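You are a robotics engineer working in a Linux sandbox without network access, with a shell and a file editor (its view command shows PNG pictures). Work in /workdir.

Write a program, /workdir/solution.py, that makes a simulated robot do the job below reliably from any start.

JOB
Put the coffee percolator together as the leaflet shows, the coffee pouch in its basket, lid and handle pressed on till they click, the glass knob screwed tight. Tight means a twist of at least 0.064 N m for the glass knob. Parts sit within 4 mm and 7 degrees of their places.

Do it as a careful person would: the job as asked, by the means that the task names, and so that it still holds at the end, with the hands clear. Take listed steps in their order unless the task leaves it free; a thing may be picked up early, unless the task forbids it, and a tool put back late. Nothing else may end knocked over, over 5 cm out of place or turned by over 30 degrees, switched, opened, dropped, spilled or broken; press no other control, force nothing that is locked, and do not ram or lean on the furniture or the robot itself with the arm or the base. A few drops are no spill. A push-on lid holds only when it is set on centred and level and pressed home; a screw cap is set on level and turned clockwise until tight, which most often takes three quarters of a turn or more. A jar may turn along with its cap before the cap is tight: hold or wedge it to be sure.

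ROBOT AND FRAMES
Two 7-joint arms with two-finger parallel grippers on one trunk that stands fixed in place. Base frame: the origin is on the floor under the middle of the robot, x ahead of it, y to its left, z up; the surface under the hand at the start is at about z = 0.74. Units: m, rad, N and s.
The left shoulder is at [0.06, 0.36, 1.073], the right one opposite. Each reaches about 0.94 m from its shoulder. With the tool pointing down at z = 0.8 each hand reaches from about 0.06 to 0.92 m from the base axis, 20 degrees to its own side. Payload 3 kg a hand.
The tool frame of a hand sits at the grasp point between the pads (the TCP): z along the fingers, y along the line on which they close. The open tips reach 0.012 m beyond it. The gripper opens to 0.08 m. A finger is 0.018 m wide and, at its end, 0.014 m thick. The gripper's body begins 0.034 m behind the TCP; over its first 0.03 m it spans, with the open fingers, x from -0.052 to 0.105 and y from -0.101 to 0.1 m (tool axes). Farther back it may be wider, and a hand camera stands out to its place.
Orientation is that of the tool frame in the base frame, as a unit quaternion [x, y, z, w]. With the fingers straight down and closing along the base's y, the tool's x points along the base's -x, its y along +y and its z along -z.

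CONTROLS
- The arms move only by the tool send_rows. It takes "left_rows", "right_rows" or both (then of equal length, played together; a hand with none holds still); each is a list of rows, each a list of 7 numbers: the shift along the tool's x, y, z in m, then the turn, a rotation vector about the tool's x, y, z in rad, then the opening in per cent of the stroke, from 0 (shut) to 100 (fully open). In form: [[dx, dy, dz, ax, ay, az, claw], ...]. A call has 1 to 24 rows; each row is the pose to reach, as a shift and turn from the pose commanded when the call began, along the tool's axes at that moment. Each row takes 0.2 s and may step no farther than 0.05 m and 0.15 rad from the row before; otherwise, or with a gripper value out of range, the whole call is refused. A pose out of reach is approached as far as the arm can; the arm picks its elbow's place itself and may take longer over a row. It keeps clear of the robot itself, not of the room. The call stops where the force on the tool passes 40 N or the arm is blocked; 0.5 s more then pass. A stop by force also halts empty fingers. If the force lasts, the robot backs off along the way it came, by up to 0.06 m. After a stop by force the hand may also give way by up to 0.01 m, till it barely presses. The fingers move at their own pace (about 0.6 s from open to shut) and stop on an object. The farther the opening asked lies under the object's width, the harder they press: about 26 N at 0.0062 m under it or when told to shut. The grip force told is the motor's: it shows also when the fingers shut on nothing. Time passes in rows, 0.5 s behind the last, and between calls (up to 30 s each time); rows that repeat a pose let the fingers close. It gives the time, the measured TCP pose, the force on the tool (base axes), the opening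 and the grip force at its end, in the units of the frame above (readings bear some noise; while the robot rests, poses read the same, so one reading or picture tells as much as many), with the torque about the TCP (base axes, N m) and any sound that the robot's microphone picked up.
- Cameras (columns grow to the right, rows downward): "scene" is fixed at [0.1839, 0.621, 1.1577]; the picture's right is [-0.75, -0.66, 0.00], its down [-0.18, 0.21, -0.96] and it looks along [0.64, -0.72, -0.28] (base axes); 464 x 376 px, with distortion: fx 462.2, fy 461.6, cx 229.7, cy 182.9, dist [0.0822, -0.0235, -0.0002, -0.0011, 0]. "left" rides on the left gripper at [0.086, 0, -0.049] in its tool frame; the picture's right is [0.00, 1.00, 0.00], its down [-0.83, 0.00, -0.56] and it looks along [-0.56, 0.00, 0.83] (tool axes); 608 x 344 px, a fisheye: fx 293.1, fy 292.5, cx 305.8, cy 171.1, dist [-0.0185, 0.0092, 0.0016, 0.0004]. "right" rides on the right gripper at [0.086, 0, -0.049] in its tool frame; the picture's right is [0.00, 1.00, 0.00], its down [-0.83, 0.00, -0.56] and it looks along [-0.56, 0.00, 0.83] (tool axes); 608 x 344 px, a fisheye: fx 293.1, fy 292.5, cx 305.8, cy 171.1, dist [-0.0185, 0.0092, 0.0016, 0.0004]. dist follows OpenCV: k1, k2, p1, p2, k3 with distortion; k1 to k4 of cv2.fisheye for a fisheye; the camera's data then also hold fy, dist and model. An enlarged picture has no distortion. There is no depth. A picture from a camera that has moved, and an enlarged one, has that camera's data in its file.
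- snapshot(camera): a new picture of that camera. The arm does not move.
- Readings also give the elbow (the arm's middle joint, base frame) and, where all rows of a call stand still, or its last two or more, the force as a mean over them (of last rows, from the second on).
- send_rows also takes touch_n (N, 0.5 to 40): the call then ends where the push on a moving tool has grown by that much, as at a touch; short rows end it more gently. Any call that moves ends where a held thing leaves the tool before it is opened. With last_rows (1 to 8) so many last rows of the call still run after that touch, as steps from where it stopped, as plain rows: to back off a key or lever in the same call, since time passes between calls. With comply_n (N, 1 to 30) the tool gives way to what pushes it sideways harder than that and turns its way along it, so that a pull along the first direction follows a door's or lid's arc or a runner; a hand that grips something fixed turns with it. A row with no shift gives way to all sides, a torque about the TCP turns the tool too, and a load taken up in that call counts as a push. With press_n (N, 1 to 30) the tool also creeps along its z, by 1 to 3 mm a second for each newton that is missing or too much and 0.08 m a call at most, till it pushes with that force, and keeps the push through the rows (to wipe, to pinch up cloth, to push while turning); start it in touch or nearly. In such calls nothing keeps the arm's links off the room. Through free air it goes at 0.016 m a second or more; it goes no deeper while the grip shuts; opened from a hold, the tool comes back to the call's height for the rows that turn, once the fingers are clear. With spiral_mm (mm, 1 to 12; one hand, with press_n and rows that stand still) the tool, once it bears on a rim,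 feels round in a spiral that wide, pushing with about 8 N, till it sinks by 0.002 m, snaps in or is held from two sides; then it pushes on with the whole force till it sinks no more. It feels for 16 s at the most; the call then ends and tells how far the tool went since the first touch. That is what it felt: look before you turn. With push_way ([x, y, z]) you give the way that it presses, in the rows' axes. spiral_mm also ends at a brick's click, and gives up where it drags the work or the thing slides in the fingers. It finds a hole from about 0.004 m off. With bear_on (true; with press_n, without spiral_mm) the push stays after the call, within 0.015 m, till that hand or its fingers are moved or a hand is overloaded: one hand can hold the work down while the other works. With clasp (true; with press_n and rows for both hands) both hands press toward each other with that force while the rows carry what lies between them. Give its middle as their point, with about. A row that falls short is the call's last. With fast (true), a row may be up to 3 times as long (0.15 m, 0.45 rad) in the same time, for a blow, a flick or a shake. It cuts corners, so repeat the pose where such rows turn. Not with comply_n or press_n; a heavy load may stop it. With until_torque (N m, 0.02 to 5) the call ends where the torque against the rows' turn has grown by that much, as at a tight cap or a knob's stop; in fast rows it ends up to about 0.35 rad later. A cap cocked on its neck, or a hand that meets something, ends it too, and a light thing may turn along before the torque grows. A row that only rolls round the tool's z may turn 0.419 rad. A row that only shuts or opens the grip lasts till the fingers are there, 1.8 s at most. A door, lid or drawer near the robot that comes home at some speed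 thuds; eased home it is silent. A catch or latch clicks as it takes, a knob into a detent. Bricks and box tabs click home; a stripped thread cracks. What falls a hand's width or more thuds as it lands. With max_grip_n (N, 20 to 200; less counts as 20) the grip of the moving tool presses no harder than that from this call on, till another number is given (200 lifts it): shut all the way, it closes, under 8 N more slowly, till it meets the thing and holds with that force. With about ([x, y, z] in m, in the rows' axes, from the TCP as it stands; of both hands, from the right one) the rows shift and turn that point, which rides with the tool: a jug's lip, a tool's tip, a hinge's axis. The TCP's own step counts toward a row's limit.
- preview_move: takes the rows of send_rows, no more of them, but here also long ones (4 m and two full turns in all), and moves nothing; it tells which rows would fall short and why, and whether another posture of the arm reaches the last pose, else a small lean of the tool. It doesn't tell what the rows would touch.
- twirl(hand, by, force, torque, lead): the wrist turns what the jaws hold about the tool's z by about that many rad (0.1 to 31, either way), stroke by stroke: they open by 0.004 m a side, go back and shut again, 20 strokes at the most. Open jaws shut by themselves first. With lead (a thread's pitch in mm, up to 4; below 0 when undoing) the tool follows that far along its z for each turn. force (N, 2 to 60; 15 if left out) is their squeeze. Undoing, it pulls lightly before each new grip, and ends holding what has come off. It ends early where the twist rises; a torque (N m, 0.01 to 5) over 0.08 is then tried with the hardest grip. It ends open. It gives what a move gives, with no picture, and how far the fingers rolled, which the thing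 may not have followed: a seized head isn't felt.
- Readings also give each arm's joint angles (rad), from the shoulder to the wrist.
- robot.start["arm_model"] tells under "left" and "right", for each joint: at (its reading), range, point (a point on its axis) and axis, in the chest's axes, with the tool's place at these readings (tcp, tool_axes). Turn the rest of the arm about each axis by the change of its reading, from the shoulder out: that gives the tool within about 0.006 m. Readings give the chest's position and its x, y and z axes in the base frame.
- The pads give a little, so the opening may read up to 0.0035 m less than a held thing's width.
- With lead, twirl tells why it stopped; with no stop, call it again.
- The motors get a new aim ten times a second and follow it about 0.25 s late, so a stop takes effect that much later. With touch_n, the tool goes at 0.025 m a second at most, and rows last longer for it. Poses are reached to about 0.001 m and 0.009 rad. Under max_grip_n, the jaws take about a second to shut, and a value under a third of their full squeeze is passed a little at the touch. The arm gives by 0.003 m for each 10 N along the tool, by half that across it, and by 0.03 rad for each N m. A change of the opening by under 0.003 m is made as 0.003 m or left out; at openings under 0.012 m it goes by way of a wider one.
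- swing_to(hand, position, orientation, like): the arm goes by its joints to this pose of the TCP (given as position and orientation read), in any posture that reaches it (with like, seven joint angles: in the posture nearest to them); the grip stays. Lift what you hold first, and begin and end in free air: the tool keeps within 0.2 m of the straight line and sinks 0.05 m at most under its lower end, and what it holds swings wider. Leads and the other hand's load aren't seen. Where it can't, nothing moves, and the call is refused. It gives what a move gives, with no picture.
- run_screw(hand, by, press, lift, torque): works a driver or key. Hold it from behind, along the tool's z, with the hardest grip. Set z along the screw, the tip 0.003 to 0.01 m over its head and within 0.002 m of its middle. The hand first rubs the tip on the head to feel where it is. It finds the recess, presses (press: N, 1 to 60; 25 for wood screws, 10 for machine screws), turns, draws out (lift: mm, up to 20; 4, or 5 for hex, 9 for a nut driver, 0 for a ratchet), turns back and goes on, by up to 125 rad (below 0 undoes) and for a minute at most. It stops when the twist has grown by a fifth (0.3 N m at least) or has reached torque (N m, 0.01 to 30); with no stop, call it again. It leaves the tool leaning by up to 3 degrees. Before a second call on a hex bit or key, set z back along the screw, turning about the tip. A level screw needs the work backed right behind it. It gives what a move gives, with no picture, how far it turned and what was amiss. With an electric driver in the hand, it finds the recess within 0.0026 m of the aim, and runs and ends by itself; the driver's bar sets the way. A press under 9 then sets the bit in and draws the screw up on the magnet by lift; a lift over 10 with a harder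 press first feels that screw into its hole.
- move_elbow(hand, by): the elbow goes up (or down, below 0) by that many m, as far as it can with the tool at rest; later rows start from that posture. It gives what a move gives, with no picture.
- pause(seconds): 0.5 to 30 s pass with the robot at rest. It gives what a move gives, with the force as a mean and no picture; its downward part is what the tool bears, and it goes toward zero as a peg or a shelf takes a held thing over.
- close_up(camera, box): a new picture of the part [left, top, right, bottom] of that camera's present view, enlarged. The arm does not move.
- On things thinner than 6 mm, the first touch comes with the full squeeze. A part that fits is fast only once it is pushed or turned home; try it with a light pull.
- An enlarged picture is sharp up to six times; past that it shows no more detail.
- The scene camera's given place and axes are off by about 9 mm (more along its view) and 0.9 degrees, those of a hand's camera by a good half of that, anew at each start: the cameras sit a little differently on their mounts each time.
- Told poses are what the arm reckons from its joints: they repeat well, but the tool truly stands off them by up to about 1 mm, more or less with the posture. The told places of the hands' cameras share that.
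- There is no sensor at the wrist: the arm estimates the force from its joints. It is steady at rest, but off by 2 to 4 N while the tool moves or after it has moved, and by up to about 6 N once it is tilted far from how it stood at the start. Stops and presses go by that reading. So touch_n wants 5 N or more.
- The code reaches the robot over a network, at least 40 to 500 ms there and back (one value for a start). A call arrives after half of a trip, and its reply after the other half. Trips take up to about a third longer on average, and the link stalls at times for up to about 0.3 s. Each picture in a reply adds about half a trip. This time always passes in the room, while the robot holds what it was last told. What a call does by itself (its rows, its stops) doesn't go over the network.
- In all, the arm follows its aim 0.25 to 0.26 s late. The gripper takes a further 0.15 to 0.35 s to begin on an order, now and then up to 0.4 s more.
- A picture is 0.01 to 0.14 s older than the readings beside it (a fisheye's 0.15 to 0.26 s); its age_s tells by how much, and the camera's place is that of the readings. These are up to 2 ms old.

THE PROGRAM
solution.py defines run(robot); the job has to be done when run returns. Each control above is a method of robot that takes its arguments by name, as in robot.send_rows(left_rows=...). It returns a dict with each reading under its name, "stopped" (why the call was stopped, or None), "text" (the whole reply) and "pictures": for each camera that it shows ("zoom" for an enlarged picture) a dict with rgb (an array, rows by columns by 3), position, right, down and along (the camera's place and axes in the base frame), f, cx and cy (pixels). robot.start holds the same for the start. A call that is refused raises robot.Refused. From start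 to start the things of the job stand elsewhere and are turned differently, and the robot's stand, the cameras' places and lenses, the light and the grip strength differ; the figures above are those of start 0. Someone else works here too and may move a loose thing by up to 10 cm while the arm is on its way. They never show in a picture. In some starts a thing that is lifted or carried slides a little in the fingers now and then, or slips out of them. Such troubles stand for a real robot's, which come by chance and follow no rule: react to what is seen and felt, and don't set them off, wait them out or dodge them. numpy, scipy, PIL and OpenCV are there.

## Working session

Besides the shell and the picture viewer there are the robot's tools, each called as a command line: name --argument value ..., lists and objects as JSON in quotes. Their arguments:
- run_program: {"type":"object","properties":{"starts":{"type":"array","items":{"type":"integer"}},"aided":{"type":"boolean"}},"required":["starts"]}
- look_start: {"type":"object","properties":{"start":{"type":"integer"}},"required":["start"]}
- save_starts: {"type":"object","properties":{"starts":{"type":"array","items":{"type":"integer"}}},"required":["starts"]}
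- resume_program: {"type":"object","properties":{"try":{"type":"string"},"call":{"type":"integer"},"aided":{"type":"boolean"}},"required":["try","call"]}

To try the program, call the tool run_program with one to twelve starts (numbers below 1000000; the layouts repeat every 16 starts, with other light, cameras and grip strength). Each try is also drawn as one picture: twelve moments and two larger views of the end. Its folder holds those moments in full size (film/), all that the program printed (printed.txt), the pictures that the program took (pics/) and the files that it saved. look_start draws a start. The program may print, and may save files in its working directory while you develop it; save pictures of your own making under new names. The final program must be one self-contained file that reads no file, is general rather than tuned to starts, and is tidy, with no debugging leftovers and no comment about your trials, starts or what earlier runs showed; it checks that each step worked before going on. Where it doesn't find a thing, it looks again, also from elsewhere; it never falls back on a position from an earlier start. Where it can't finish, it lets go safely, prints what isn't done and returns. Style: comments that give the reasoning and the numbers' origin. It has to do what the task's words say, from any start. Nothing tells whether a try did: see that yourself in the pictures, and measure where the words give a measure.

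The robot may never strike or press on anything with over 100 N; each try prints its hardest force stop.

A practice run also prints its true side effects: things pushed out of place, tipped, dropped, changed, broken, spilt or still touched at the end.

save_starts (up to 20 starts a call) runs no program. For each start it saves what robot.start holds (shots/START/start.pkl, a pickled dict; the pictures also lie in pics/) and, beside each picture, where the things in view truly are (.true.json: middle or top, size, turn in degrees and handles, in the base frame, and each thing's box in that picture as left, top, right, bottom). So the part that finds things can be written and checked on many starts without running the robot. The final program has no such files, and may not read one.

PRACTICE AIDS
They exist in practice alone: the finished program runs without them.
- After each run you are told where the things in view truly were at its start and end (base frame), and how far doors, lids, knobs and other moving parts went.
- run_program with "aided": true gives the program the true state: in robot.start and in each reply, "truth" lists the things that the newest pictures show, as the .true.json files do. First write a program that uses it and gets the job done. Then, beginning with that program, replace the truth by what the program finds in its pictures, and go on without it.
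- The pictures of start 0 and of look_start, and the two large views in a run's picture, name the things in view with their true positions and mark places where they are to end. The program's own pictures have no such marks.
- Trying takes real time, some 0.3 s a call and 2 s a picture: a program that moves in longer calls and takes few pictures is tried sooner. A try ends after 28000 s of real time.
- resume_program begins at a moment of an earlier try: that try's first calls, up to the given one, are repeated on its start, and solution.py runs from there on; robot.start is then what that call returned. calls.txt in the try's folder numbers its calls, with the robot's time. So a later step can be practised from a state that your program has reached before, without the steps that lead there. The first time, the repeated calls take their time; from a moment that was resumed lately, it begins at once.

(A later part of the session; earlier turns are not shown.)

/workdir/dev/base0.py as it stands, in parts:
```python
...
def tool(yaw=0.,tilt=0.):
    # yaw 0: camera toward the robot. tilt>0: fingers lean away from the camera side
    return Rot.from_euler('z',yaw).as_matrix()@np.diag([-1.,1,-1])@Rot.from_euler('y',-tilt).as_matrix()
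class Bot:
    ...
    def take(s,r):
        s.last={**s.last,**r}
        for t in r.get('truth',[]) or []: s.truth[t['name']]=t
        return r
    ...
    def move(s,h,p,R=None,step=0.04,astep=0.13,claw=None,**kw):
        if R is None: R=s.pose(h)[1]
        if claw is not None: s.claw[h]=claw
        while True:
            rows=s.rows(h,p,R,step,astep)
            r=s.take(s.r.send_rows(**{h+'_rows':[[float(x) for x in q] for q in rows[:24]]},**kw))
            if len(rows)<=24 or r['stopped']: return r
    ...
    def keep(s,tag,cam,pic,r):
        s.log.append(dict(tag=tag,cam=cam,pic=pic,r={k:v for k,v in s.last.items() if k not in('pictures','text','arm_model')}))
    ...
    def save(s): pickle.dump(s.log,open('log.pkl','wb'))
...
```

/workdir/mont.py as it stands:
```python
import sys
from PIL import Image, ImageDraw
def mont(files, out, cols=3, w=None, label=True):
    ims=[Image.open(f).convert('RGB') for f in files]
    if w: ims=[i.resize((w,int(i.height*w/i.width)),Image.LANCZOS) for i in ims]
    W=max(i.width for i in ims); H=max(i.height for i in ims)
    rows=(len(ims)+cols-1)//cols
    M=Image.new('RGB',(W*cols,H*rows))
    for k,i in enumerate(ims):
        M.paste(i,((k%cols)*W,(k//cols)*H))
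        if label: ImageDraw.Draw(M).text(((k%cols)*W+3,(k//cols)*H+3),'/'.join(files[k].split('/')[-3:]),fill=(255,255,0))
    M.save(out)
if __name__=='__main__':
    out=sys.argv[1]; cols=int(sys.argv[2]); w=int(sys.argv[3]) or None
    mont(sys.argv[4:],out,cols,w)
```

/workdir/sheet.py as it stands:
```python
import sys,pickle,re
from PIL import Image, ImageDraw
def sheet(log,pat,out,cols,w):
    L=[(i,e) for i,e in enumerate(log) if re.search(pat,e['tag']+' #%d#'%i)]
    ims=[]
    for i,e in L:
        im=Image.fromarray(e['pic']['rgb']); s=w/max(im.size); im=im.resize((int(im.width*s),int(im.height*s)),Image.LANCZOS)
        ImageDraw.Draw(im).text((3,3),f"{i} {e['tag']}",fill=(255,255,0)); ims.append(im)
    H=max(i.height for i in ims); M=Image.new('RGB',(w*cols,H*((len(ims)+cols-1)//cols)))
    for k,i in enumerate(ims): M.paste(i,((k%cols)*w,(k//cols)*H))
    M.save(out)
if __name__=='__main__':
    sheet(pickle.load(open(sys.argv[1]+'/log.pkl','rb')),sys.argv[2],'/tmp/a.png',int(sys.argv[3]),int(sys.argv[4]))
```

View /tmp/a.png

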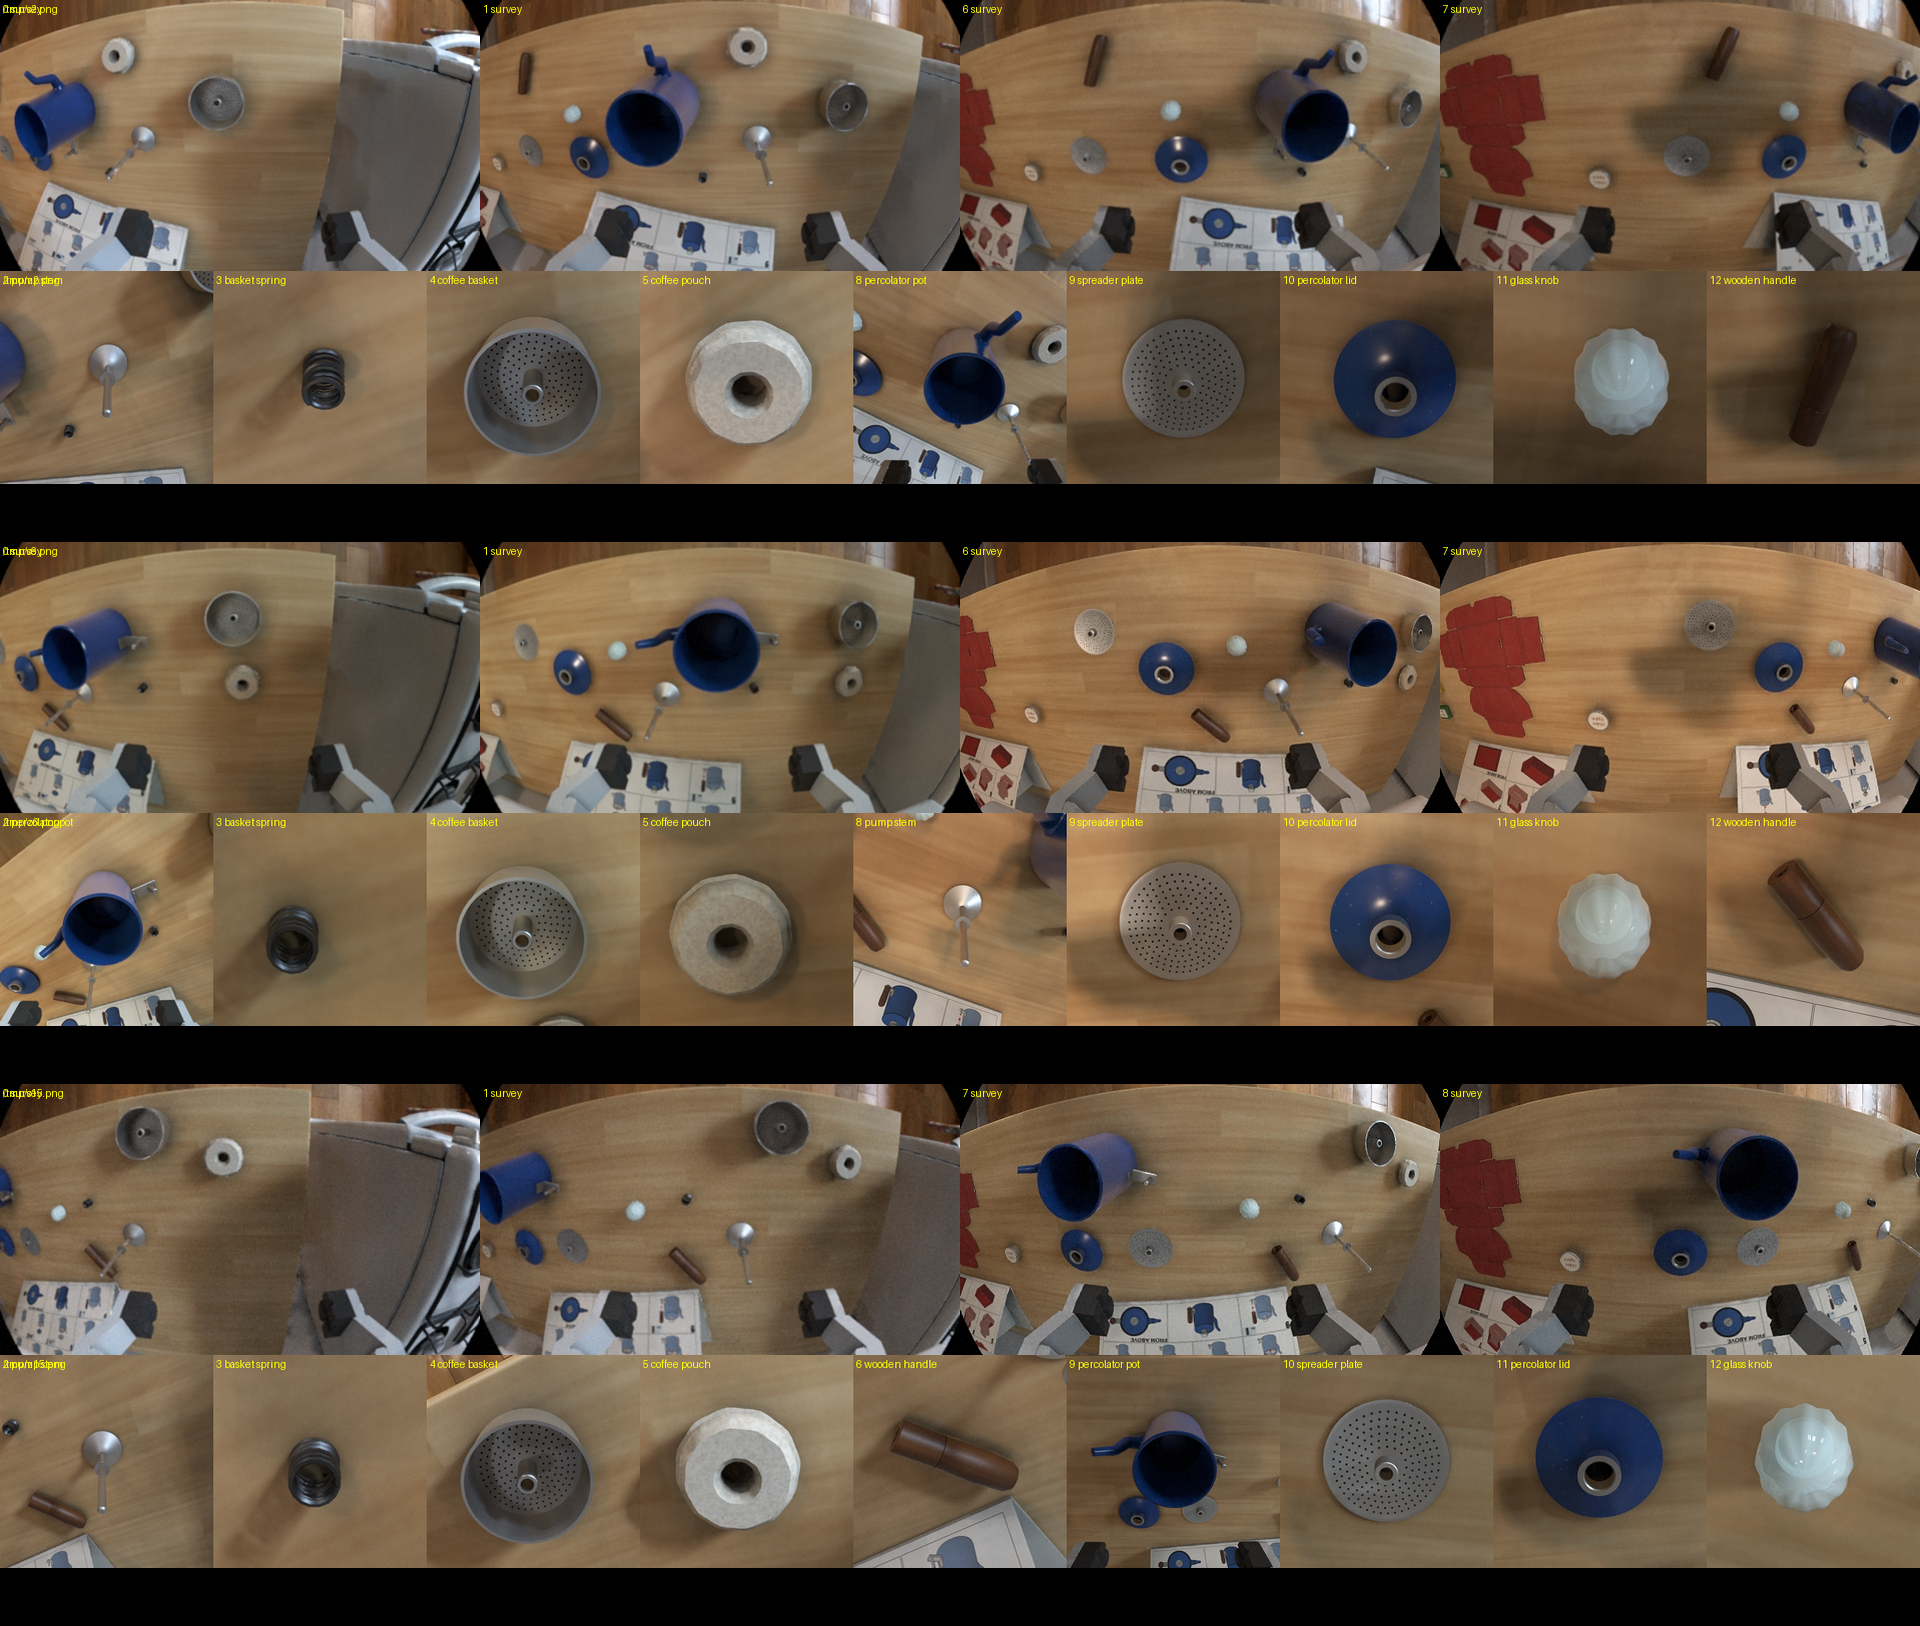

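```bash
cd /workdir && python3 - <<'E'
import pickle,json,numpy as np
L=pickle.load(open('runs/015_start0/log.pkl','rb'))
for i in (0,2): print({k:v for k,v in L[i]['pic'].items() if k!='rgb'},L[i]['pic']['rgb'].shape)
S=np.array([[.06,.36],[.06,-.36]])
for s in range(16):
    T={}
    for c in('scene','left','right'):
        for t in json.load(open(f'shots/{s}/pics/000_{c}.true.json'))['things']: T[t['name']]=t
    o=[]
    for k in('pot','stem','spring','basket','pouch','plate','percolator lid','knob','handle'):
        t=[t for n,t in T.items() if n.endswith(k)]
        if not t: o.append(k+' ?'); continue
        t=t[0]; c=np.array(t['centre'][:2]); d=np.linalg.norm(S-c,axis=1)
        o.append('%s %.2f,%.2f %s%.2f'%(k[-3:],c[0],c[1],'LR'[d.argmin()],d.min())+(' y%d'%t['yaw'] if k in('pot','handle') else ''))
    print(s,' | '.join(o))
E
python3 sheet.py runs/006_start26 'over|in|done' 6 320
```

```text
{'position': array([0.5988, 0.2791, 1.1184]), 'right': array([-0.0016,  1.    ,  0.0038]), 'down': array([ 9.218e-01, -1.000e-04,  3.877e-01]), 'along': array([ 0.3877,  0.0041, -0.9218]), 'f': 293.1, 'cx': 305.8, 'cy': 171.1, 'fy': 292.5, 'dist': array([-0.0185,  0.0092,  0.0016,  0.0004]), 'model': 'fisheye', 'age_s': 0.229} (344, 608, 3)
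{'position': array([0.6061, 0.0234, 1.0386]), 'right': array([ 0.5249,  0.8512, -0.0046]), 'down': array([ 0.7074, -0.4332,  0.5586]), 'along': array([ 0.4735, -0.2964, -0.8295]), 'f': 434.3, 'cx': 300.8, 'cy': 391.4, 'age_s': 0.231} (608, 608, 3)
0 pot 0.68,-0.02 R0.71 y46 | tem 0.74,0.21 L0.69 | ing 0.71,0.14 L0.69 | ket 0.86,0.11 L0.84 | uch 0.85,0.26 L0.79 | ate 0.62,-0.36 R0.56 | lid 0.76,-0.32 R0.70 | nob 0.70,-0.45 R0.65 | dle 0.85,-0.06 R0.85 y90
1 pot 0.77,-0.01 R0.79 y-47 | tem 0.60,0.03 L0.63 | ing 0.73,0.15 L0.71 | ket 0.62,0.19 L0.58 | uch 0.85,0.20 L0.80 | ate 0.72,-0.27 R0.67 | lid 0.90,-0.39 R0.84 | nob 0.74,-0.40 R0.68 | dle 0.62,-0.22 R0.57 y80
2 pot 0.69,-0.06 R0.70 y-7 | tem 0.77,0.09 L0.76 | ing 0.84,-0.01 R0.86 | ket 0.69,0.24 L0.64 | uch 0.61,0.07 L0.62 | ate 0.81,-0.45 R0.75 | lid 0.81,-0.25 R0.76 | nob 0.71,-0.26 R0.66 | dle 0.62,-0.39 R0.56 y-23
3 pot 0.78,0.02 L0.80 y57 | tem 0.60,-0.05 R0.63 | ing 0.62,0.03 L0.65 | ket 0.63,0.25 L0.58 | uch 0.80,0.22 L0.75 | ate 0.70,-0.16 R0.68 | lid 0.76,-0.30 R0.70 | nob 0.90,-0.35 R0.84 | dle 0.71,-0.43 R0.65 y-19
4 pot 0.78,-0.21 R0.74 y-10 | tem 0.86,0.06 L0.86 | ing 0.59,-0.13 R0.58 | ket 0.75,0.13 L0.73 | uch 0.66,-0.02 R0.69 | ate 0.59,-0.25 R0.55 | lid 0.74,-0.40 R0.68 | nob 0.75,-0.53 R0.71 | dle 0.62,-0.55 R0.59 y-5
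5 pot 0.79,-0.12 R0.77 y-93 | tem 0.63,-0.11 R0.62 | ing 0.80,0.02 L0.82 | ket 0.68,0.31 L0.62 | uch 0.75,0.17 L0.72 | ate 0.67,-0.34 R0.61 | lid 0.80,-0.35 R0.74 | nob 0.69,-0.47 R0.64 | dle 0.63,-0.22 R0.59 y-49
6 pot 0.67,0.03 L0.69 y85 | tem 0.79,-0.07 R0.79 | ing 0.78,0.10 L0.76 | ket 0.65,0.28 L0.59 | uch 0.76,0.29 L0.71 | ate 0.67,-0.40 R0.61 | lid 0.74,-0.27 R0.69 | nob 0.70,-0.15 R0.67 | dle 0.86,-0.19 R0.82 y-135
7 pot 0.78,-0.10 R0.77 y-79 | tem 0.86,0.13 L0.83 | ing 0.72,0.10 L0.71 | ket 0.70,0.20 L0.66 | uch 0.60,0.07 L0.61 | ate 0.78,-0.29 R0.72 | lid 0.73,-0.47 R0.68 | nob 0.63,-0.32 R0.57 | dle 0.62,-0.14 R0.61 y-53
8 pot 0.69,-0.00 R0.73 y-66 | tem 0.79,0.16 L0.76 | ing 0.83,-0.16 R0.79 | ket 0.68,0.17 L0.65 | uch 0.84,0.29 L0.78 | ate 0.63,-0.29 R0.57 | lid 0.80,-0.32 R0.74 | nob 0.57,-0.15 R0.55 | dle 0.74,-0.50 R0.69 y-33
9 pot 0.79,0.04 L0.79 y-9 | tem 0.83,-0.21 R0.78 | ing 0.79,0.17 L0.76 | ket 0.72,0.29 L0.66 | uch 0.62,0.03 L0.65 | ate 0.62,-0.07 R0.63 | lid 0.67,-0.41 R0.61 | nob 0.79,-0.38 R0.73 | dle 0.70,-0.20 R0.66 y131
10 pot 0.77,-0.09 R0.76 y-21 | tem 0.67,0.20 L0.63 | ing 0.80,0.28 L0.74 | ket 0.59,0.01 L0.64 | uch 0.77,0.17 L0.74 | ate 0.60,-0.36 R0.54 | lid 0.74,-0.31 R0.68 | nob 0.71,-0.44 R0.65 | dle 0.84,-0.36 R0.78 y-71
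11 pot 0.78,-0.15 R0.75 y-9 | tem 0.85,0.01 L0.87 | ing 0.74,-0.02 R0.76 | ket 0.69,0.09 L0.69 | uch 0.71,0.26 L0.65 | ate 0.57,-0.20 R0.54 | lid 0.73,-0.32 R0.67 | nob 0.86,-0.43 R0.80 | dle 0.69,-0.45 R0.64 y-102
12 pot 0.69,-0.04 R0.70 y-155 | tem 0.59,0.15 L0.57 | ing 0.63,0.23 L0.58 | ket 0.76,0.13 L0.73 | uch 0.64,0.34 L0.58 | ate 0.61,-0.26 R0.56 | lid 0.74,-0.26 R0.69 | nob 0.83,-0.35 R0.77 | dle 0.57,-0.38 R0.51 y-91
13 pot 0.74,-0.05 R0.75 y119 | tem 0.75,0.12 L0.73 | ing 0.63,0.17 L0.60 | ket 0.69,0.30 L0.63 | uch 0.87,0.16 L0.84 | ate 0.64,-0.35 R0.58 | lid 0.80,-0.26 R0.74 | nob 0.58,-0.10 R0.58 | dle 0.75,-0.38 R0.69 y-6
14 pot 0.77,-0.03 R0.78 y-72 | tem 0.61,-0.15 R0.59 | ing 0.84,0.28 L0.79 | ket 0.67,0.21 L0.63 | uch 0.81,0.18 L0.77 | ate 0.71,-0.31 R0.65 | lid 0.84,-0.34 R0.78 | nob 0.70,-0.46 R0.64 | dle 0.80,-0.43 R0.74 y-36
15 pot 0.66,-0.36 R0.60 y75 | tem 0.79,0.07 L0.79 | ing 0.72,-0.02 R0.74 | ket 0.60,0.13 L0.59 | uch 0.65,0.26 L0.60 | ate 0.82,-0.30 R0.77 | lid 0.83,-0.45 R0.77 | nob 0.74,-0.12 R0.72 | dle 0.85,-0.03 R0.86 y-143
```

View /tmp/a.png

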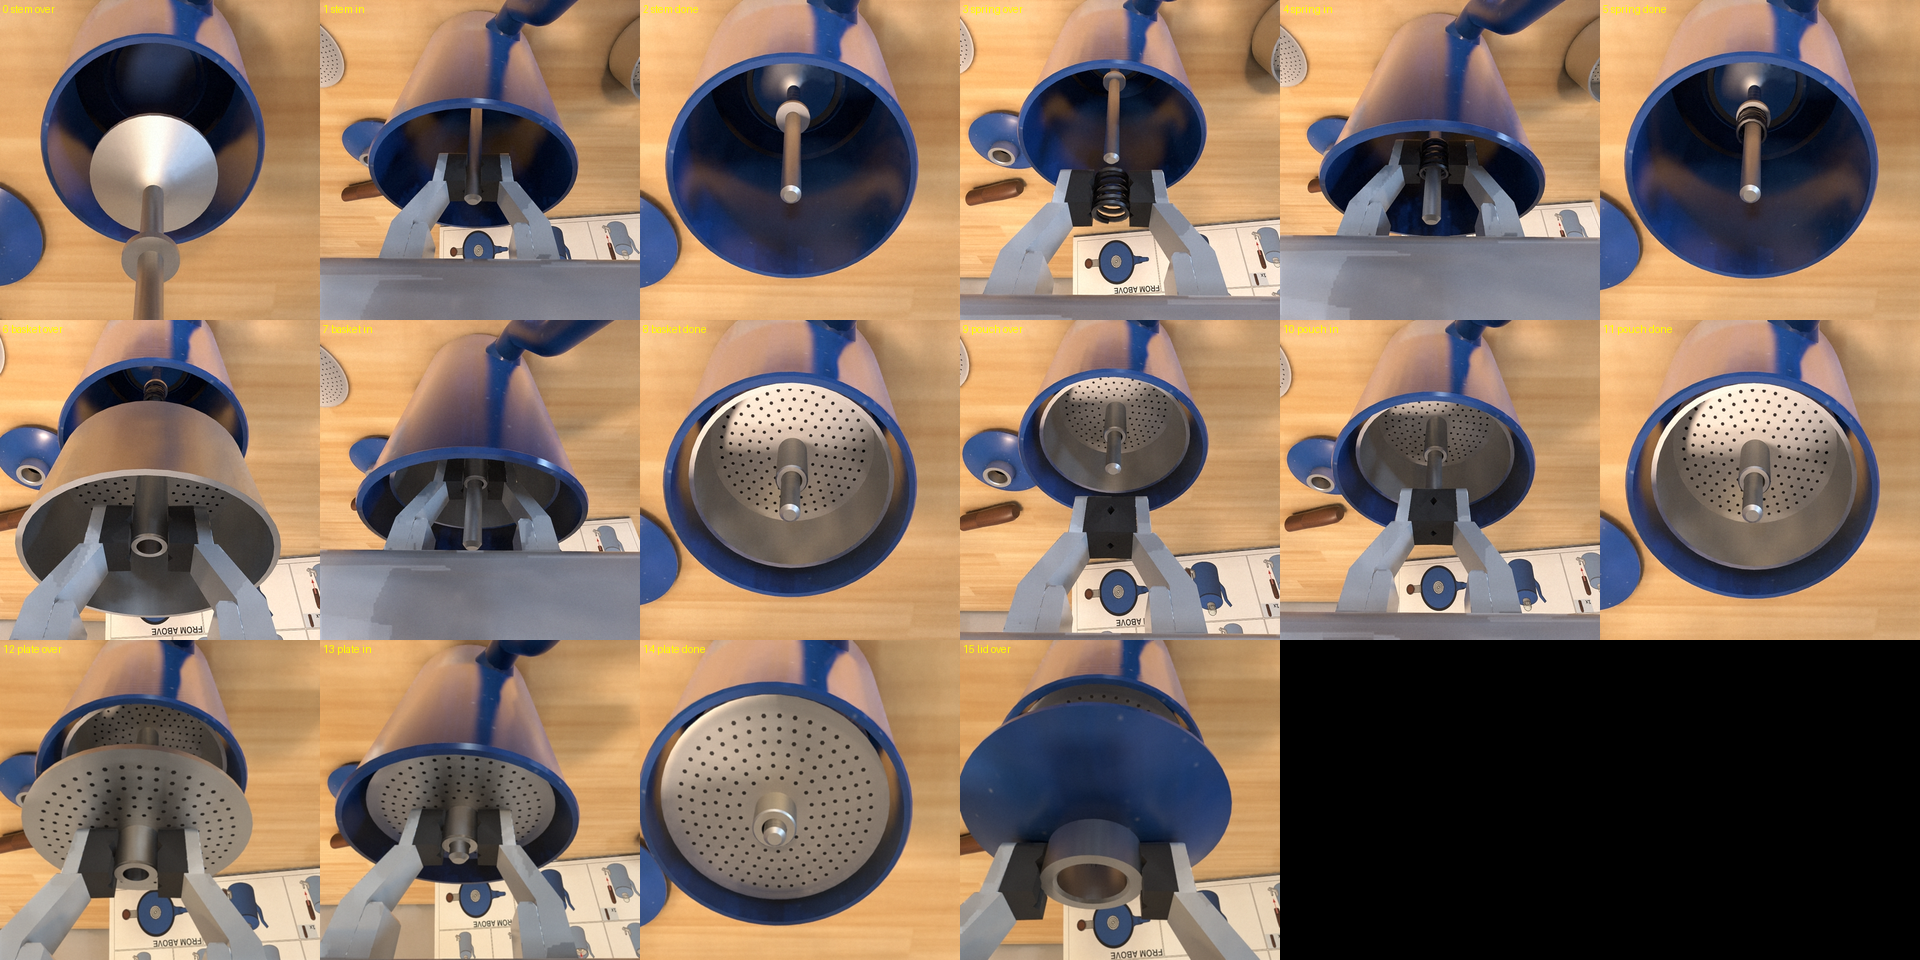

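```bash
cd /workdir/dev && cat > e8.py <<'E'
def run(robot):
    b=Bot(robot)
    def campose(h,C,yaw,tilt):
        R=tool(yaw,tilt); return np.array(C)-R@[0.086,0,-0.049],R
    b.move('right',[0.45,-0.45,1.06],tool(0))
    for h,ys in(('left',(0.27,0.04)),('right',(-0.19,-0.42))):
        for y in ys:
            b.move(h,*campose(h,[0.58,y,1.15],0,-0.2))
            r=b.take(robot.close_up(camera=h,box=[110,0,498,265])); b.keep('survey',h,r['pictures']['zoom'],r)
            b.log[-1]['all']=dict(b.truth)
        b.move(h,[0.45,0.43 if h=='left' else -0.43,1.06],tool(0))
    b.save()
E
cat base0.py e8.py > ../solution.py
```

```text
(no output)
```

run_program --starts '[17,19,20,21,23,24,25,27,28,29,30,31]' --aided true

```text
start 17: the program ran to its end; ended at 20 s after 11 calls; force stops 0; side effects: none; picture: runs/016_start17/film.png
truly, at the start (base frame, m): percolator pot middle [0.771, -0.012, 0.809], turned -47.0 degrees; pump stem middle [0.598, 0.026, 0.811], turned -23.0 degrees; basket spring middle [0.733, 0.147, 0.749], turned -54.0 degrees; coffee basket middle [0.619, 0.191, 0.76], turned 45.0 degrees; coffee pouch middle [0.847, 0.199, 0.753], turned 144.0 degrees; spreader plate middle [0.721, -0.269, 0.748], turned 118.0 degrees; percolator lid middle [0.902, -0.393, 0.756], turned 2.0 degrees; glass knob middle [0.736, -0.395, 0.756], turned 19.0 degrees; wooden handle middle [0.618, -0.224, 0.753], turned 80.0 degrees
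truly, at the end (base frame, m): percolator pot middle [0.771, -0.012, 0.809], turned -47.0 degrees; pump stem middle [0.598, 0.026, 0.811], turned -23.0 degrees; basket spring middle [0.733, 0.147, 0.749], turned -54.0 degrees; coffee basket middle [0.619, 0.191, 0.76], turned 45.0 degrees; coffee pouch middle [0.847, 0.199, 0.753], turned 144.0 degrees; spreader plate middle [0.721, -0.269, 0.748], turned 118.0 degrees; percolator lid middle [0.902, -0.393, 0.756], turned 2.0 degrees; glass knob middle [0.736, -0.395, 0.756], turned 19.0 degrees; wooden handle middle [0.618, -0.224, 0.753], turned 80.0 degrees; burner grate middle [0.735, 0.728, 0.965], turned 0.0 degrees; burner cap middle [0.734, 0.728, 0.954], turned 0.0 degrees

start 19: the program ran to its end; ended at 19 s after 11 calls; force stops 0; side effects: none; picture: runs/016_start19/film.png
truly, at the start (base frame, m): percolator pot middle [0.779, 0.019, 0.809], turned 57.0 degrees; pump stem middle [0.604, -0.047, 0.811], turned 18.0 degrees; basket spring middle [0.625, 0.034, 0.749], turned -47.0 degrees; coffee basket middle [0.629, 0.247, 0.76], turned -44.0 degrees; coffee pouch middle [0.795, 0.218, 0.753], turned 143.0 degrees; spreader plate middle [0.705, -0.161, 0.748], turned -9.0 degrees; percolator lid middle [0.762, -0.299, 0.756], turned -98.0 degrees; glass knob middle [0.896, -0.346, 0.756], turned 52.0 degrees; wooden handle middle [0.707, -0.429, 0.753], turned -19.0 degrees
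truly, at the end (base frame, m): percolator pot middle [0.779, 0.019, 0.809], turned 57.0 degrees; pump stem middle [0.604, -0.047, 0.811], turned 18.0 degrees; basket spring middle [0.625, 0.034, 0.749], turned -47.0 degrees; coffee basket middle [0.629, 0.247, 0.76], turned -44.0 degrees; coffee pouch middle [0.795, 0.218, 0.753], turned 143.0 degrees; spreader plate middle [0.705, -0.161, 0.748], turned -9.0 degrees; percolator lid middle [0.762, -0.299, 0.756], turned -98.0 degrees; glass knob middle [0.896, -0.346, 0.756], turned 52.0 degrees; wooden handle middle [0.707, -0.429, 0.753], turned -19.0 degrees; burner grate middle [0.735, 0.728, 0.965], turned 0.0 degrees; burner cap middle [0.734, 0.728, 0.954], turned 0.0 degrees

start 20: the program ran to its end; ended at 15 s after 11 calls; force stops 0; side effects: none; picture: runs/016_start20/film.png
truly, at the start (base frame, m): percolator pot middle [0.781, -0.215, 0.809], turned -10.0 degrees; pump stem middle [0.863, 0.062, 0.811], turned -56.0 degrees; basket spring middle [0.59, -0.131, 0.749], turned -64.0 degrees; coffee basket middle [0.747, 0.126, 0.76], turned 137.0 degrees; coffee pouch middle [0.663, -0.021, 0.753], turned -105.0 degrees; spreader plate middle [0.595, -0.246, 0.748], turned 136.0 degrees; percolator lid middle [0.742, -0.4, 0.756], turned -24.0 degrees; glass knob middle [0.746, -0.534, 0.756], turned -154.0 degrees; wooden handle middle [0.616, -0.552, 0.753], turned -5.0 degrees
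truly, at the end (base frame, m): percolator pot middle [0.781, -0.215, 0.809], turned -10.0 degrees; pump stem middle [0.863, 0.062, 0.811], turned -56.0 degrees; basket spring middle [0.59, -0.131, 0.749], turned -64.0 degrees; coffee basket middle [0.747, 0.126, 0.76], turned 137.0 degrees; coffee pouch middle [0.663, -0.021, 0.753], turned -105.0 degrees; spreader plate middle [0.595, -0.246, 0.748], turned 136.0 degrees; percolator lid middle [0.742, -0.4, 0.756], turned -24.0 degrees; glass knob middle [0.746, -0.534, 0.756], turned -154.0 degrees; wooden handle middle [0.616, -0.552, 0.753], turned -5.0 degrees; burner grate middle [0.735, 0.628, 0.965], turned 0.0 degrees; burner cap middle [0.734, 0.628, 0.954], turned 0.0 degrees

start 21: the program ran to its end; ended at 16 s after 11 calls; force stops 0; side effects: none; picture: runs/016_start21/film.png
truly, at the start (base frame, m): percolator pot middle [0.789, -0.115, 0.809], turned -93.0 degrees; pump stem middle [0.63, -0.112, 0.811], turned -76.0 degrees; basket spring middle [0.8, 0.018, 0.749], turned 2.0 degrees; coffee basket middle [0.681, 0.313, 0.76], turned -149.0 degrees; coffee pouch middle [0.751, 0.169, 0.753], turned -146.0 degrees; spreader plate middle [0.671, -0.335, 0.748], turned 2.0 degrees; percolator lid middle [0.797, -0.354, 0.756], turned -89.0 degrees; glass knob middle [0.69, -0.471, 0.756], turned 88.0 degrees; wooden handle middle [0.634, -0.219, 0.753], turned -49.0 degrees
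truly, at the end (base frame, m): percolator pot middle [0.789, -0.115, 0.809], turned -93.0 degrees; pump stem middle [0.63, -0.112, 0.811], turned -76.0 degrees; basket spring middle [0.8, 0.018, 0.749], turned 2.0 degrees; coffee basket middle [0.681, 0.313, 0.76], turned -149.0 degrees; coffee pouch middle [0.751, 0.169, 0.753], turned -146.0 degrees; spreader plate middle [0.671, -0.335, 0.748], turned 2.0 degrees; percolator lid middle [0.797, -0.354, 0.756], turned -89.0 degrees; glass knob middle [0.69, -0.471, 0.756], turned 88.0 degrees; wooden handle middle [0.634, -0.219, 0.753], turned -49.0 degrees; burner grate middle [0.735, 0.728, 0.965], turned 0.0 degrees; burner cap middle [0.734, 0.728, 0.954], turned 0.0 degrees

start 23: the program ran to its end; ended at 16 s after 11 calls; force stops 0; side effects: none; picture: runs/016_start23/film.png
truly, at the start (base frame, m): percolator pot middle [0.782, -0.105, 0.809], turned -79.0 degrees; pump stem middle [0.856, 0.126, 0.811], turned -125.0 degrees; basket spring middle [0.722, 0.105, 0.749], turned 158.0 degrees; coffee basket middle [0.704, 0.195, 0.76], turned -118.0 degrees; coffee pouch middle [0.602, 0.075, 0.753], turned 88.0 degrees; spreader plate middle [0.781, -0.289, 0.748], turned -136.0 degrees; percolator lid middle [0.735, -0.471, 0.756], turned -158.0 degrees; glass knob middle [0.627, -0.324, 0.756], turned 131.0 degrees; wooden handle middle [0.624, -0.14, 0.753], turned -53.0 degrees
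truly, at the end (base frame, m): percolator pot middle [0.782, -0.105, 0.809], turned -79.0 degrees; pump stem middle [0.856, 0.126, 0.811], turned -125.0 degrees; basket spring middle [0.722, 0.105, 0.749], turned 158.0 degrees; coffee basket middle [0.704, 0.195, 0.76], turned -118.0 degrees; coffee pouch middle [0.602, 0.075, 0.753], turned 88.0 degrees; spreader plate middle [0.781, -0.289, 0.748], turned -136.0 degrees; percolator lid middle [0.735, -0.471, 0.756], turned -158.0 degrees; glass knob middle [0.627, -0.324, 0.756], turned 131.0 degrees; wooden handle middle [0.624, -0.14, 0.753], turned -53.0 degrees; burner grate middle [0.735, 0.728, 0.965], turned 0.0 degrees; burner cap middle [0.734, 0.728, 0.954], turned 0.0 degrees

start 24: the program ran to its end; ended at 19 s after 11 calls; force stops 0; side effects: none; picture: runs/016_start24/film.png
truly, at the start (base frame, m): percolator pot middle [0.694, -0.003, 0.809], turned -66.0 degrees; pump stem middle [0.793, 0.163, 0.811], turned 123.0 degrees; basket spring middle [0.827, -0.158, 0.749], turned -172.0 degrees; coffee basket middle [0.679, 0.17, 0.76], turned -93.0 degrees; coffee pouch middle [0.841, 0.29, 0.753], turned -142.0 degrees; spreader plate middle [0.629, -0.295, 0.748], turned 71.0 degrees; percolator lid middle [0.796, -0.316, 0.756], turned -66.0 degrees; glass knob middle [0.574, -0.155, 0.756], turned -77.0 degrees; wooden handle middle [0.737, -0.502, 0.753], turned -33.0 degrees
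truly, at the end (base frame, m): percolator pot middle [0.694, -0.003, 0.809], turned -66.0 degrees; pump stem middle [0.793, 0.163, 0.811], turned 123.0 degrees; basket spring middle [0.827, -0.158, 0.749], turned -172.0 degrees; coffee basket middle [0.679, 0.17, 0.76], turned -93.0 degrees; coffee pouch middle [0.841, 0.29, 0.753], turned -142.0 degrees; spreader plate middle [0.629, -0.295, 0.748], turned 71.0 degrees; percolator lid middle [0.796, -0.316, 0.756], turned -66.0 degrees; glass knob middle [0.574, -0.155, 0.756], turned -77.0 degrees; wooden handle middle [0.737, -0.502, 0.753], turned -33.0 degrees; burner grate middle [0.735, 0.728, 0.965], turned 0.0 degrees; burner cap middle [0.734, 0.728, 0.954], turned 0.0 degrees

start 25: the program ran to its end; ended at 16 s after 11 calls; force stops 0; side effects: none; picture: runs/016_start25/film.png
truly, at the start (base frame, m): percolator pot middle [0.788, 0.045, 0.809], turned -9.0 degrees; pump stem middle [0.828, -0.211, 0.811], turned -37.0 degrees; basket spring middle [0.792, 0.174, 0.749], turned -135.0 degrees; coffee basket middle [0.717, 0.289, 0.76], turned -127.0 degrees; coffee pouch middle [0.622, 0.029, 0.753], turned -172.0 degrees; spreader plate middle [0.617, -0.071, 0.748], turned -87.0 degrees; percolator lid middle [0.67, -0.409, 0.756], turned 93.0 degrees; glass knob middle [0.794, -0.382, 0.756], turned -103.0 degrees; wooden handle middle [0.697, -0.196, 0.753], turned 131.0 degrees
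truly, at the end (base frame, m): percolator pot middle [0.788, 0.045, 0.809], turned -9.0 degrees; pump stem middle [0.828, -0.211, 0.811], turned -37.0 degrees; basket spring middle [0.792, 0.174, 0.749], turned -135.0 degrees; coffee basket middle [0.717, 0.289, 0.76], turned -127.0 degrees; coffee pouch middle [0.622, 0.029, 0.753], turned -172.0 degrees; spreader plate middle [0.617, -0.071, 0.748], turned -87.0 degrees; percolator lid middle [0.67, -0.409, 0.756], turned 93.0 degrees; glass knob middle [0.794, -0.382, 0.756], turned -103.0 degrees; wooden handle middle [0.697, -0.196, 0.753], turned 131.0 degrees; burner grate middle [0.735, 0.728, 0.965], turned 0.0 degrees; burner cap middle [0.734, 0.728, 0.954], turned 0.0 degrees

start 27: the program ran to its end; ended at 15 s after 11 calls; force stops 0; side effects: none; picture: runs/016_start27/film.png
truly, at the start (base frame, m): percolator pot middle [0.777, -0.155, 0.809], turned -9.0 degrees; pump stem middle [0.851, 0.008, 0.811], turned -28.0 degrees; basket spring middle [0.74, -0.023, 0.749], turned -3.0 degrees; coffee basket middle [0.695, 0.085, 0.76], turned -8.0 degrees; coffee pouch middle [0.706, 0.256, 0.753], turned 151.0 degrees; spreader plate middle [0.571, -0.196, 0.748], turned -48.0 degrees; percolator lid middle [0.733, -0.318, 0.756], turned -154.0 degrees; glass knob middle [0.861, -0.426, 0.756], turned 158.0 degrees; wooden handle middle [0.695, -0.451, 0.753], turned -102.0 degrees; leaflet middle [1.029, 0.033, 0.873], turned -85.0 degrees
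truly, at the end (base frame, m): percolator pot middle [0.777, -0.155, 0.809], turned -9.0 degrees; pump stem middle [0.851, 0.008, 0.811], turned -28.0 degrees; basket spring middle [0.74, -0.023, 0.749], turned -3.0 degrees; coffee basket middle [0.695, 0.085, 0.76], turned -8.0 degrees; coffee pouch middle [0.706, 0.256, 0.753], turned 151.0 degrees; spreader plate middle [0.571, -0.196, 0.748], turned -48.0 degrees; percolator lid middle [0.733, -0.318, 0.756], turned -154.0 degrees; glass knob middle [0.861, -0.426, 0.756], turned 158.0 degrees; wooden handle middle [0.695, -0.451, 0.753], turned -102.0 degrees; burner grate middle [0.735, 0.728, 0.965], turned 0.0 degrees; burner cap middle [0.734, 0.728, 0.954], turned 0.0 degrees

start 28: the program ran to its end; ended at 20 s after 11 calls; force stops 0; side effects: none; picture: runs/016_start28/film.png
truly, at the start (base frame, m): percolator pot middle [0.688, -0.04, 0.809], turned -155.0 degrees; pump stem middle [0.595, 0.155, 0.811], turned -50.0 degrees; basket spring middle [0.626, 0.231, 0.749], turned 160.0 degrees; coffee basket middle [0.758, 0.133, 0.76], turned 94.0 degrees; coffee pouch middle [0.635, 0.335, 0.753], turned -78.0 degrees; spreader plate middle [0.609, -0.261, 0.748], turned -60.0 degrees; percolator lid middle [0.742, -0.259, 0.756], turned 8.0 degrees; glass knob middle [0.828, -0.348, 0.756], turned -91.0 degrees; wooden handle middle [0.571, -0.377, 0.753], turned -91.0 degrees
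truly, at the end (base frame, m): percolator pot middle [0.688, -0.04, 0.809], turned -155.0 degrees; pump stem middle [0.595, 0.155, 0.811], turned -50.0 degrees; basket spring middle [0.626, 0.231, 0.749], turned 160.0 degrees; coffee basket middle [0.758, 0.133, 0.76], turned 94.0 degrees; coffee pouch middle [0.635, 0.335, 0.753], turned -78.0 degrees; spreader plate middle [0.609, -0.261, 0.748], turned -60.0 degrees; percolator lid middle [0.742, -0.259, 0.756], turned 8.0 degrees; glass knob middle [0.828, -0.348, 0.756], turned -91.0 degrees; wooden handle middle [0.571, -0.377, 0.753], turned -91.0 degrees; burner grate middle [0.735, 0.728, 0.965], turned 0.0 degrees; burner cap middle [0.734, 0.728, 0.954], turned 0.0 degrees

start 29: the program ran to its end; ended at 20 s after 11 calls; force stops 0; side effects: none; picture: runs/016_start29/film.png
truly, at the start (base frame, m): percolator pot middle [0.741, -0.049, 0.809], turned 119.0 degrees; pump stem middle [0.751, 0.122, 0.811], turned 140.0 degrees; basket spring middle [0.629, 0.168, 0.749], turned -16.0 degrees; coffee basket middle [0.687, 0.298, 0.76], turned -138.0 degrees; coffee pouch middle [0.872, 0.16, 0.753], turned -165.0 degrees; spreader plate middle [0.642, -0.35, 0.748], turned 174.0 degrees; percolator lid middle [0.797, -0.258, 0.756], turned 176.0 degrees; glass knob middle [0.582, -0.098, 0.756], turned -134.0 degrees; wooden handle middle [0.752, -0.383, 0.753], turned -6.0 degrees
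truly, at the end (base frame, m): percolator pot middle [0.741, -0.049, 0.809], turned 119.0 degrees; pump stem middle [0.751, 0.122, 0.811], turned 140.0 degrees; basket spring middle [0.629, 0.168, 0.749], turned -16.0 degrees; coffee basket middle [0.687, 0.298, 0.76], turned -138.0 degrees; coffee pouch middle [0.872, 0.16, 0.753], turned -165.0 degrees; spreader plate middle [0.642, -0.35, 0.748], turned 174.0 degrees; percolator lid middle [0.797, -0.258, 0.756], turned 176.0 degrees; glass knob middle [0.582, -0.098, 0.756], turned -134.0 degrees; wooden handle middle [0.752, -0.383, 0.753], turned -6.0 degrees; burner grate middle [0.735, 0.728, 0.965], turned 0.0 degrees; burner cap middle [0.734, 0.728, 0.954], turned 0.0 degrees

start 30: the program ran to its end; ended at 14 s after 11 calls; force stops 0; side effects: none; picture: runs/016_start30/film.png
truly, at the start (base frame, m): percolator pot middle [0.765, -0.029, 0.809], turned -72.0 degrees; pump stem middle [0.606, -0.149, 0.811], turned -22.0 degrees; basket spring middle [0.845, 0.28, 0.749], turned 140.0 degrees; coffee basket middle [0.67, 0.211, 0.76], turned -153.0 degrees; coffee pouch middle [0.808, 0.178, 0.753], turned -161.0 degrees; spreader plate middle [0.707, -0.311, 0.748], turned 41.0 degrees; percolator lid middle [0.837, -0.339, 0.756], turned -90.0 degrees; glass knob middle [0.697, -0.46, 0.756], turned 6.0 degrees; wooden handle middle [0.796, -0.426, 0.753], turned -36.0 degrees
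truly, at the end (base frame, m): percolator pot middle [0.765, -0.029, 0.809], turned -72.0 degrees; pump stem middle [0.606, -0.149, 0.811], turned -22.0 degrees; basket spring middle [0.845, 0.28, 0.749], turned 140.0 degrees; coffee basket middle [0.67, 0.211, 0.76], turned -153.0 degrees; coffee pouch middle [0.808, 0.178, 0.753], turned -161.0 degrees; spreader plate middle [0.707, -0.311, 0.748], turned 41.0 degrees; percolator lid middle [0.837, -0.339, 0.756], turned -90.0 degrees; glass knob middle [0.697, -0.46, 0.756], turned 6.0 degrees; wooden handle middle [0.796, -0.426, 0.753], turned -36.0 degrees; burner grate middle [0.735, 0.728, 0.965], turned 0.0 degrees; burner cap middle [0.734, 0.728, 0.954], turned 0.0 degrees

start 31: the program ran to its end; ended at 18 s after 11 calls; force stops 0; side effects: none; picture: runs/016_start31/film.png
truly, at the start (base frame, m): percolator pot middle [0.658, -0.363, 0.809], turned 75.0 degrees; pump stem middle [0.792, 0.07, 0.811], turned -55.0 degrees; basket spring middle [0.719, -0.024, 0.749], turned 48.0 degrees; coffee basket middle [0.597, 0.127, 0.76], turned -150.0 degrees; coffee pouch middle [0.648, 0.255, 0.753], turned 82.0 degrees; spreader plate middle [0.823, -0.296, 0.748], turned -110.0 degrees; percolator lid middle [0.83, -0.447, 0.756], turned -37.0 degrees; glass knob middle [0.737, -0.117, 0.756], turned -11.0 degrees; wooden handle middle [0.855, -0.029, 0.753], turned -143.0 degrees
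truly, at the end (base frame, m): percolator pot middle [0.658, -0.363, 0.809], turned 75.0 degrees; pump stem middle [0.792, 0.07, 0.811], turned -55.0 degrees; basket spring middle [0.719, -0.024, 0.749], turned 48.0 degrees; coffee basket middle [0.597, 0.127, 0.76], turned -150.0 degrees; coffee pouch middle [0.648, 0.255, 0.753], turned 82.0 degrees; spreader plate middle [0.823, -0.296, 0.748], turned -110.0 degrees; percolator lid middle [0.83, -0.447, 0.756], turned -37.0 degrees; glass knob middle [0.737, -0.117, 0.756], turned -11.0 degrees; wooden handle middle [0.855, -0.029, 0.753], turned -143.0 degrees; burner grate middle [0.735, 0.678, 0.965], turned 0.0 degrees; burner cap middle [0.734, 0.678, 0.954], turned 0.0 degrees
```

```bash
cd /workdir
mkdir -p src && cat > /tmp/col.py <<'E'
import pickle,glob,numpy as np,cv2
def proj(p,P):
    v=(P-p['position'])@np.array([p['right'],p['down'],p['along']]).T
    return v[:,:2]/v[:,2:]*p['f']+[p['cx'],p['cy']]
faces={'pot':(25,138),'lid':(32,15),'plate':(28,2),'basket':(20,38),'pouch':(17,26),'knob':(5,26),'stem':(16,8),'spring':(2,12),'handle':(3,24)}
S={k:[] for k in faces}; tab=[];tb=[]
for d in sorted(glob.glob('runs/016_*')):
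    L=pickle.load(open(d+'/log.pkl','rb')); T=L[-1]['all']
    for e in L:
        p=e['pic']; I=np.log(cv2.GaussianBlur(p['rgb'],(0,0),1).astype(np.float32)+6)
        C=np.stack([I.mean(2),I[...,0]-I[...,2],I[...,0]-I[...,1]],-1)
        med=np.median(C.reshape(-1,3),0); tab.append(med); C=C-med
        for k,(r,z) in faces.items():
            t=[t for n,t in T.items() if n.endswith(k) and 'burner' not in n][0]
            a=np.arange(12)*np.pi/6; P=np.c_[t['centre'][0]+r*1e-3*np.cos(a),t['centre'][1]+r*1e-3*np.sin(a),0*a+.74+z*1e-3]
            u=proj(p,P).round().astype(int)
            if abs(t['centre'][1]-p['position'][1])>.13 or u.min()<0 or u[:,1].max()>=I.shape[0]: continue
            S[k].append(np.median(C[u[:,1],u[:,0]],0))
np.set_printoptions(precision=2,suppress=True)
print('table',np.percentile(tab,[0,50,100],axis=0).T)
for k,v in S.items(): print(k,len(v),*np.percentile(v,[0,15,50,85,100],axis=0).T)
E
python3 /tmp/col.py; for s in 17 25 27 31; do python3 sheet.py runs/016_start$s survey 4 480 && cp /tmp/a.png /tmp/s$s.png; done; python3 mont.py /tmp/a.png 1 1920 /tmp/s17.png /tmp/s25.png /tmp/s27.png /tmp/s31.png
```

```text
table [[4.37 4.61 4.93]
 [0.31 0.53 0.74]
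 [0.13 0.22 0.32]]
pot 12 [-2.1  -1.81 -1.56 -1.38 -1.3 ] [-2.01 -1.96 -1.91 -1.88 -1.34] [-1.02 -0.99 -0.95 -0.85 -0.43]
lid 15 [-0.85 -0.72 -0.59 -0.51 -0.44] [-1.44 -1.41 -1.34 -1.29 -1.2 ] [-0.61 -0.57 -0.54 -0.51 -0.49]
plate 16 [-0.04  0.06  0.2   0.5   0.73] [-0.52 -0.49 -0.45 -0.43 -0.4 ] [-0.22 -0.19 -0.17 -0.16 -0.14]
basket 13 [-0.43 -0.2   0.03  0.24  0.38] [-0.43 -0.4  -0.37 -0.31 -0.26] [-0.18 -0.15 -0.15 -0.11 -0.09]
pouch 14 [0.33 0.35 0.48 0.53 0.68] [-0.41 -0.38 -0.31 -0.27 -0.25] [-0.18 -0.17 -0.14 -0.11 -0.1 ]
knob 12 [0.23 0.37 0.46 0.54 0.76] [-0.69 -0.63 -0.6  -0.52 -0.35] [-0.32 -0.31 -0.27 -0.24 -0.17]
stem 14 [0.01 0.05 0.14 0.23 0.31] [-0.47 -0.43 -0.36 -0.33 -0.26] [-0.17 -0.16 -0.13 -0.12 -0.08]
spring 14 [-1.22 -1.06 -0.85 -0.48 -0.14] [-0.49 -0.39 -0.28 -0.1  -0.02] [-0.17 -0.13 -0.08 -0.02 -0.  ]
handle 11 [-1.   -0.96 -0.72 -0.48 -0.34] [-0.08 -0.03 -0.01  0.1   0.12] [0.07 0.08 0.09 0.15 0.16]
```

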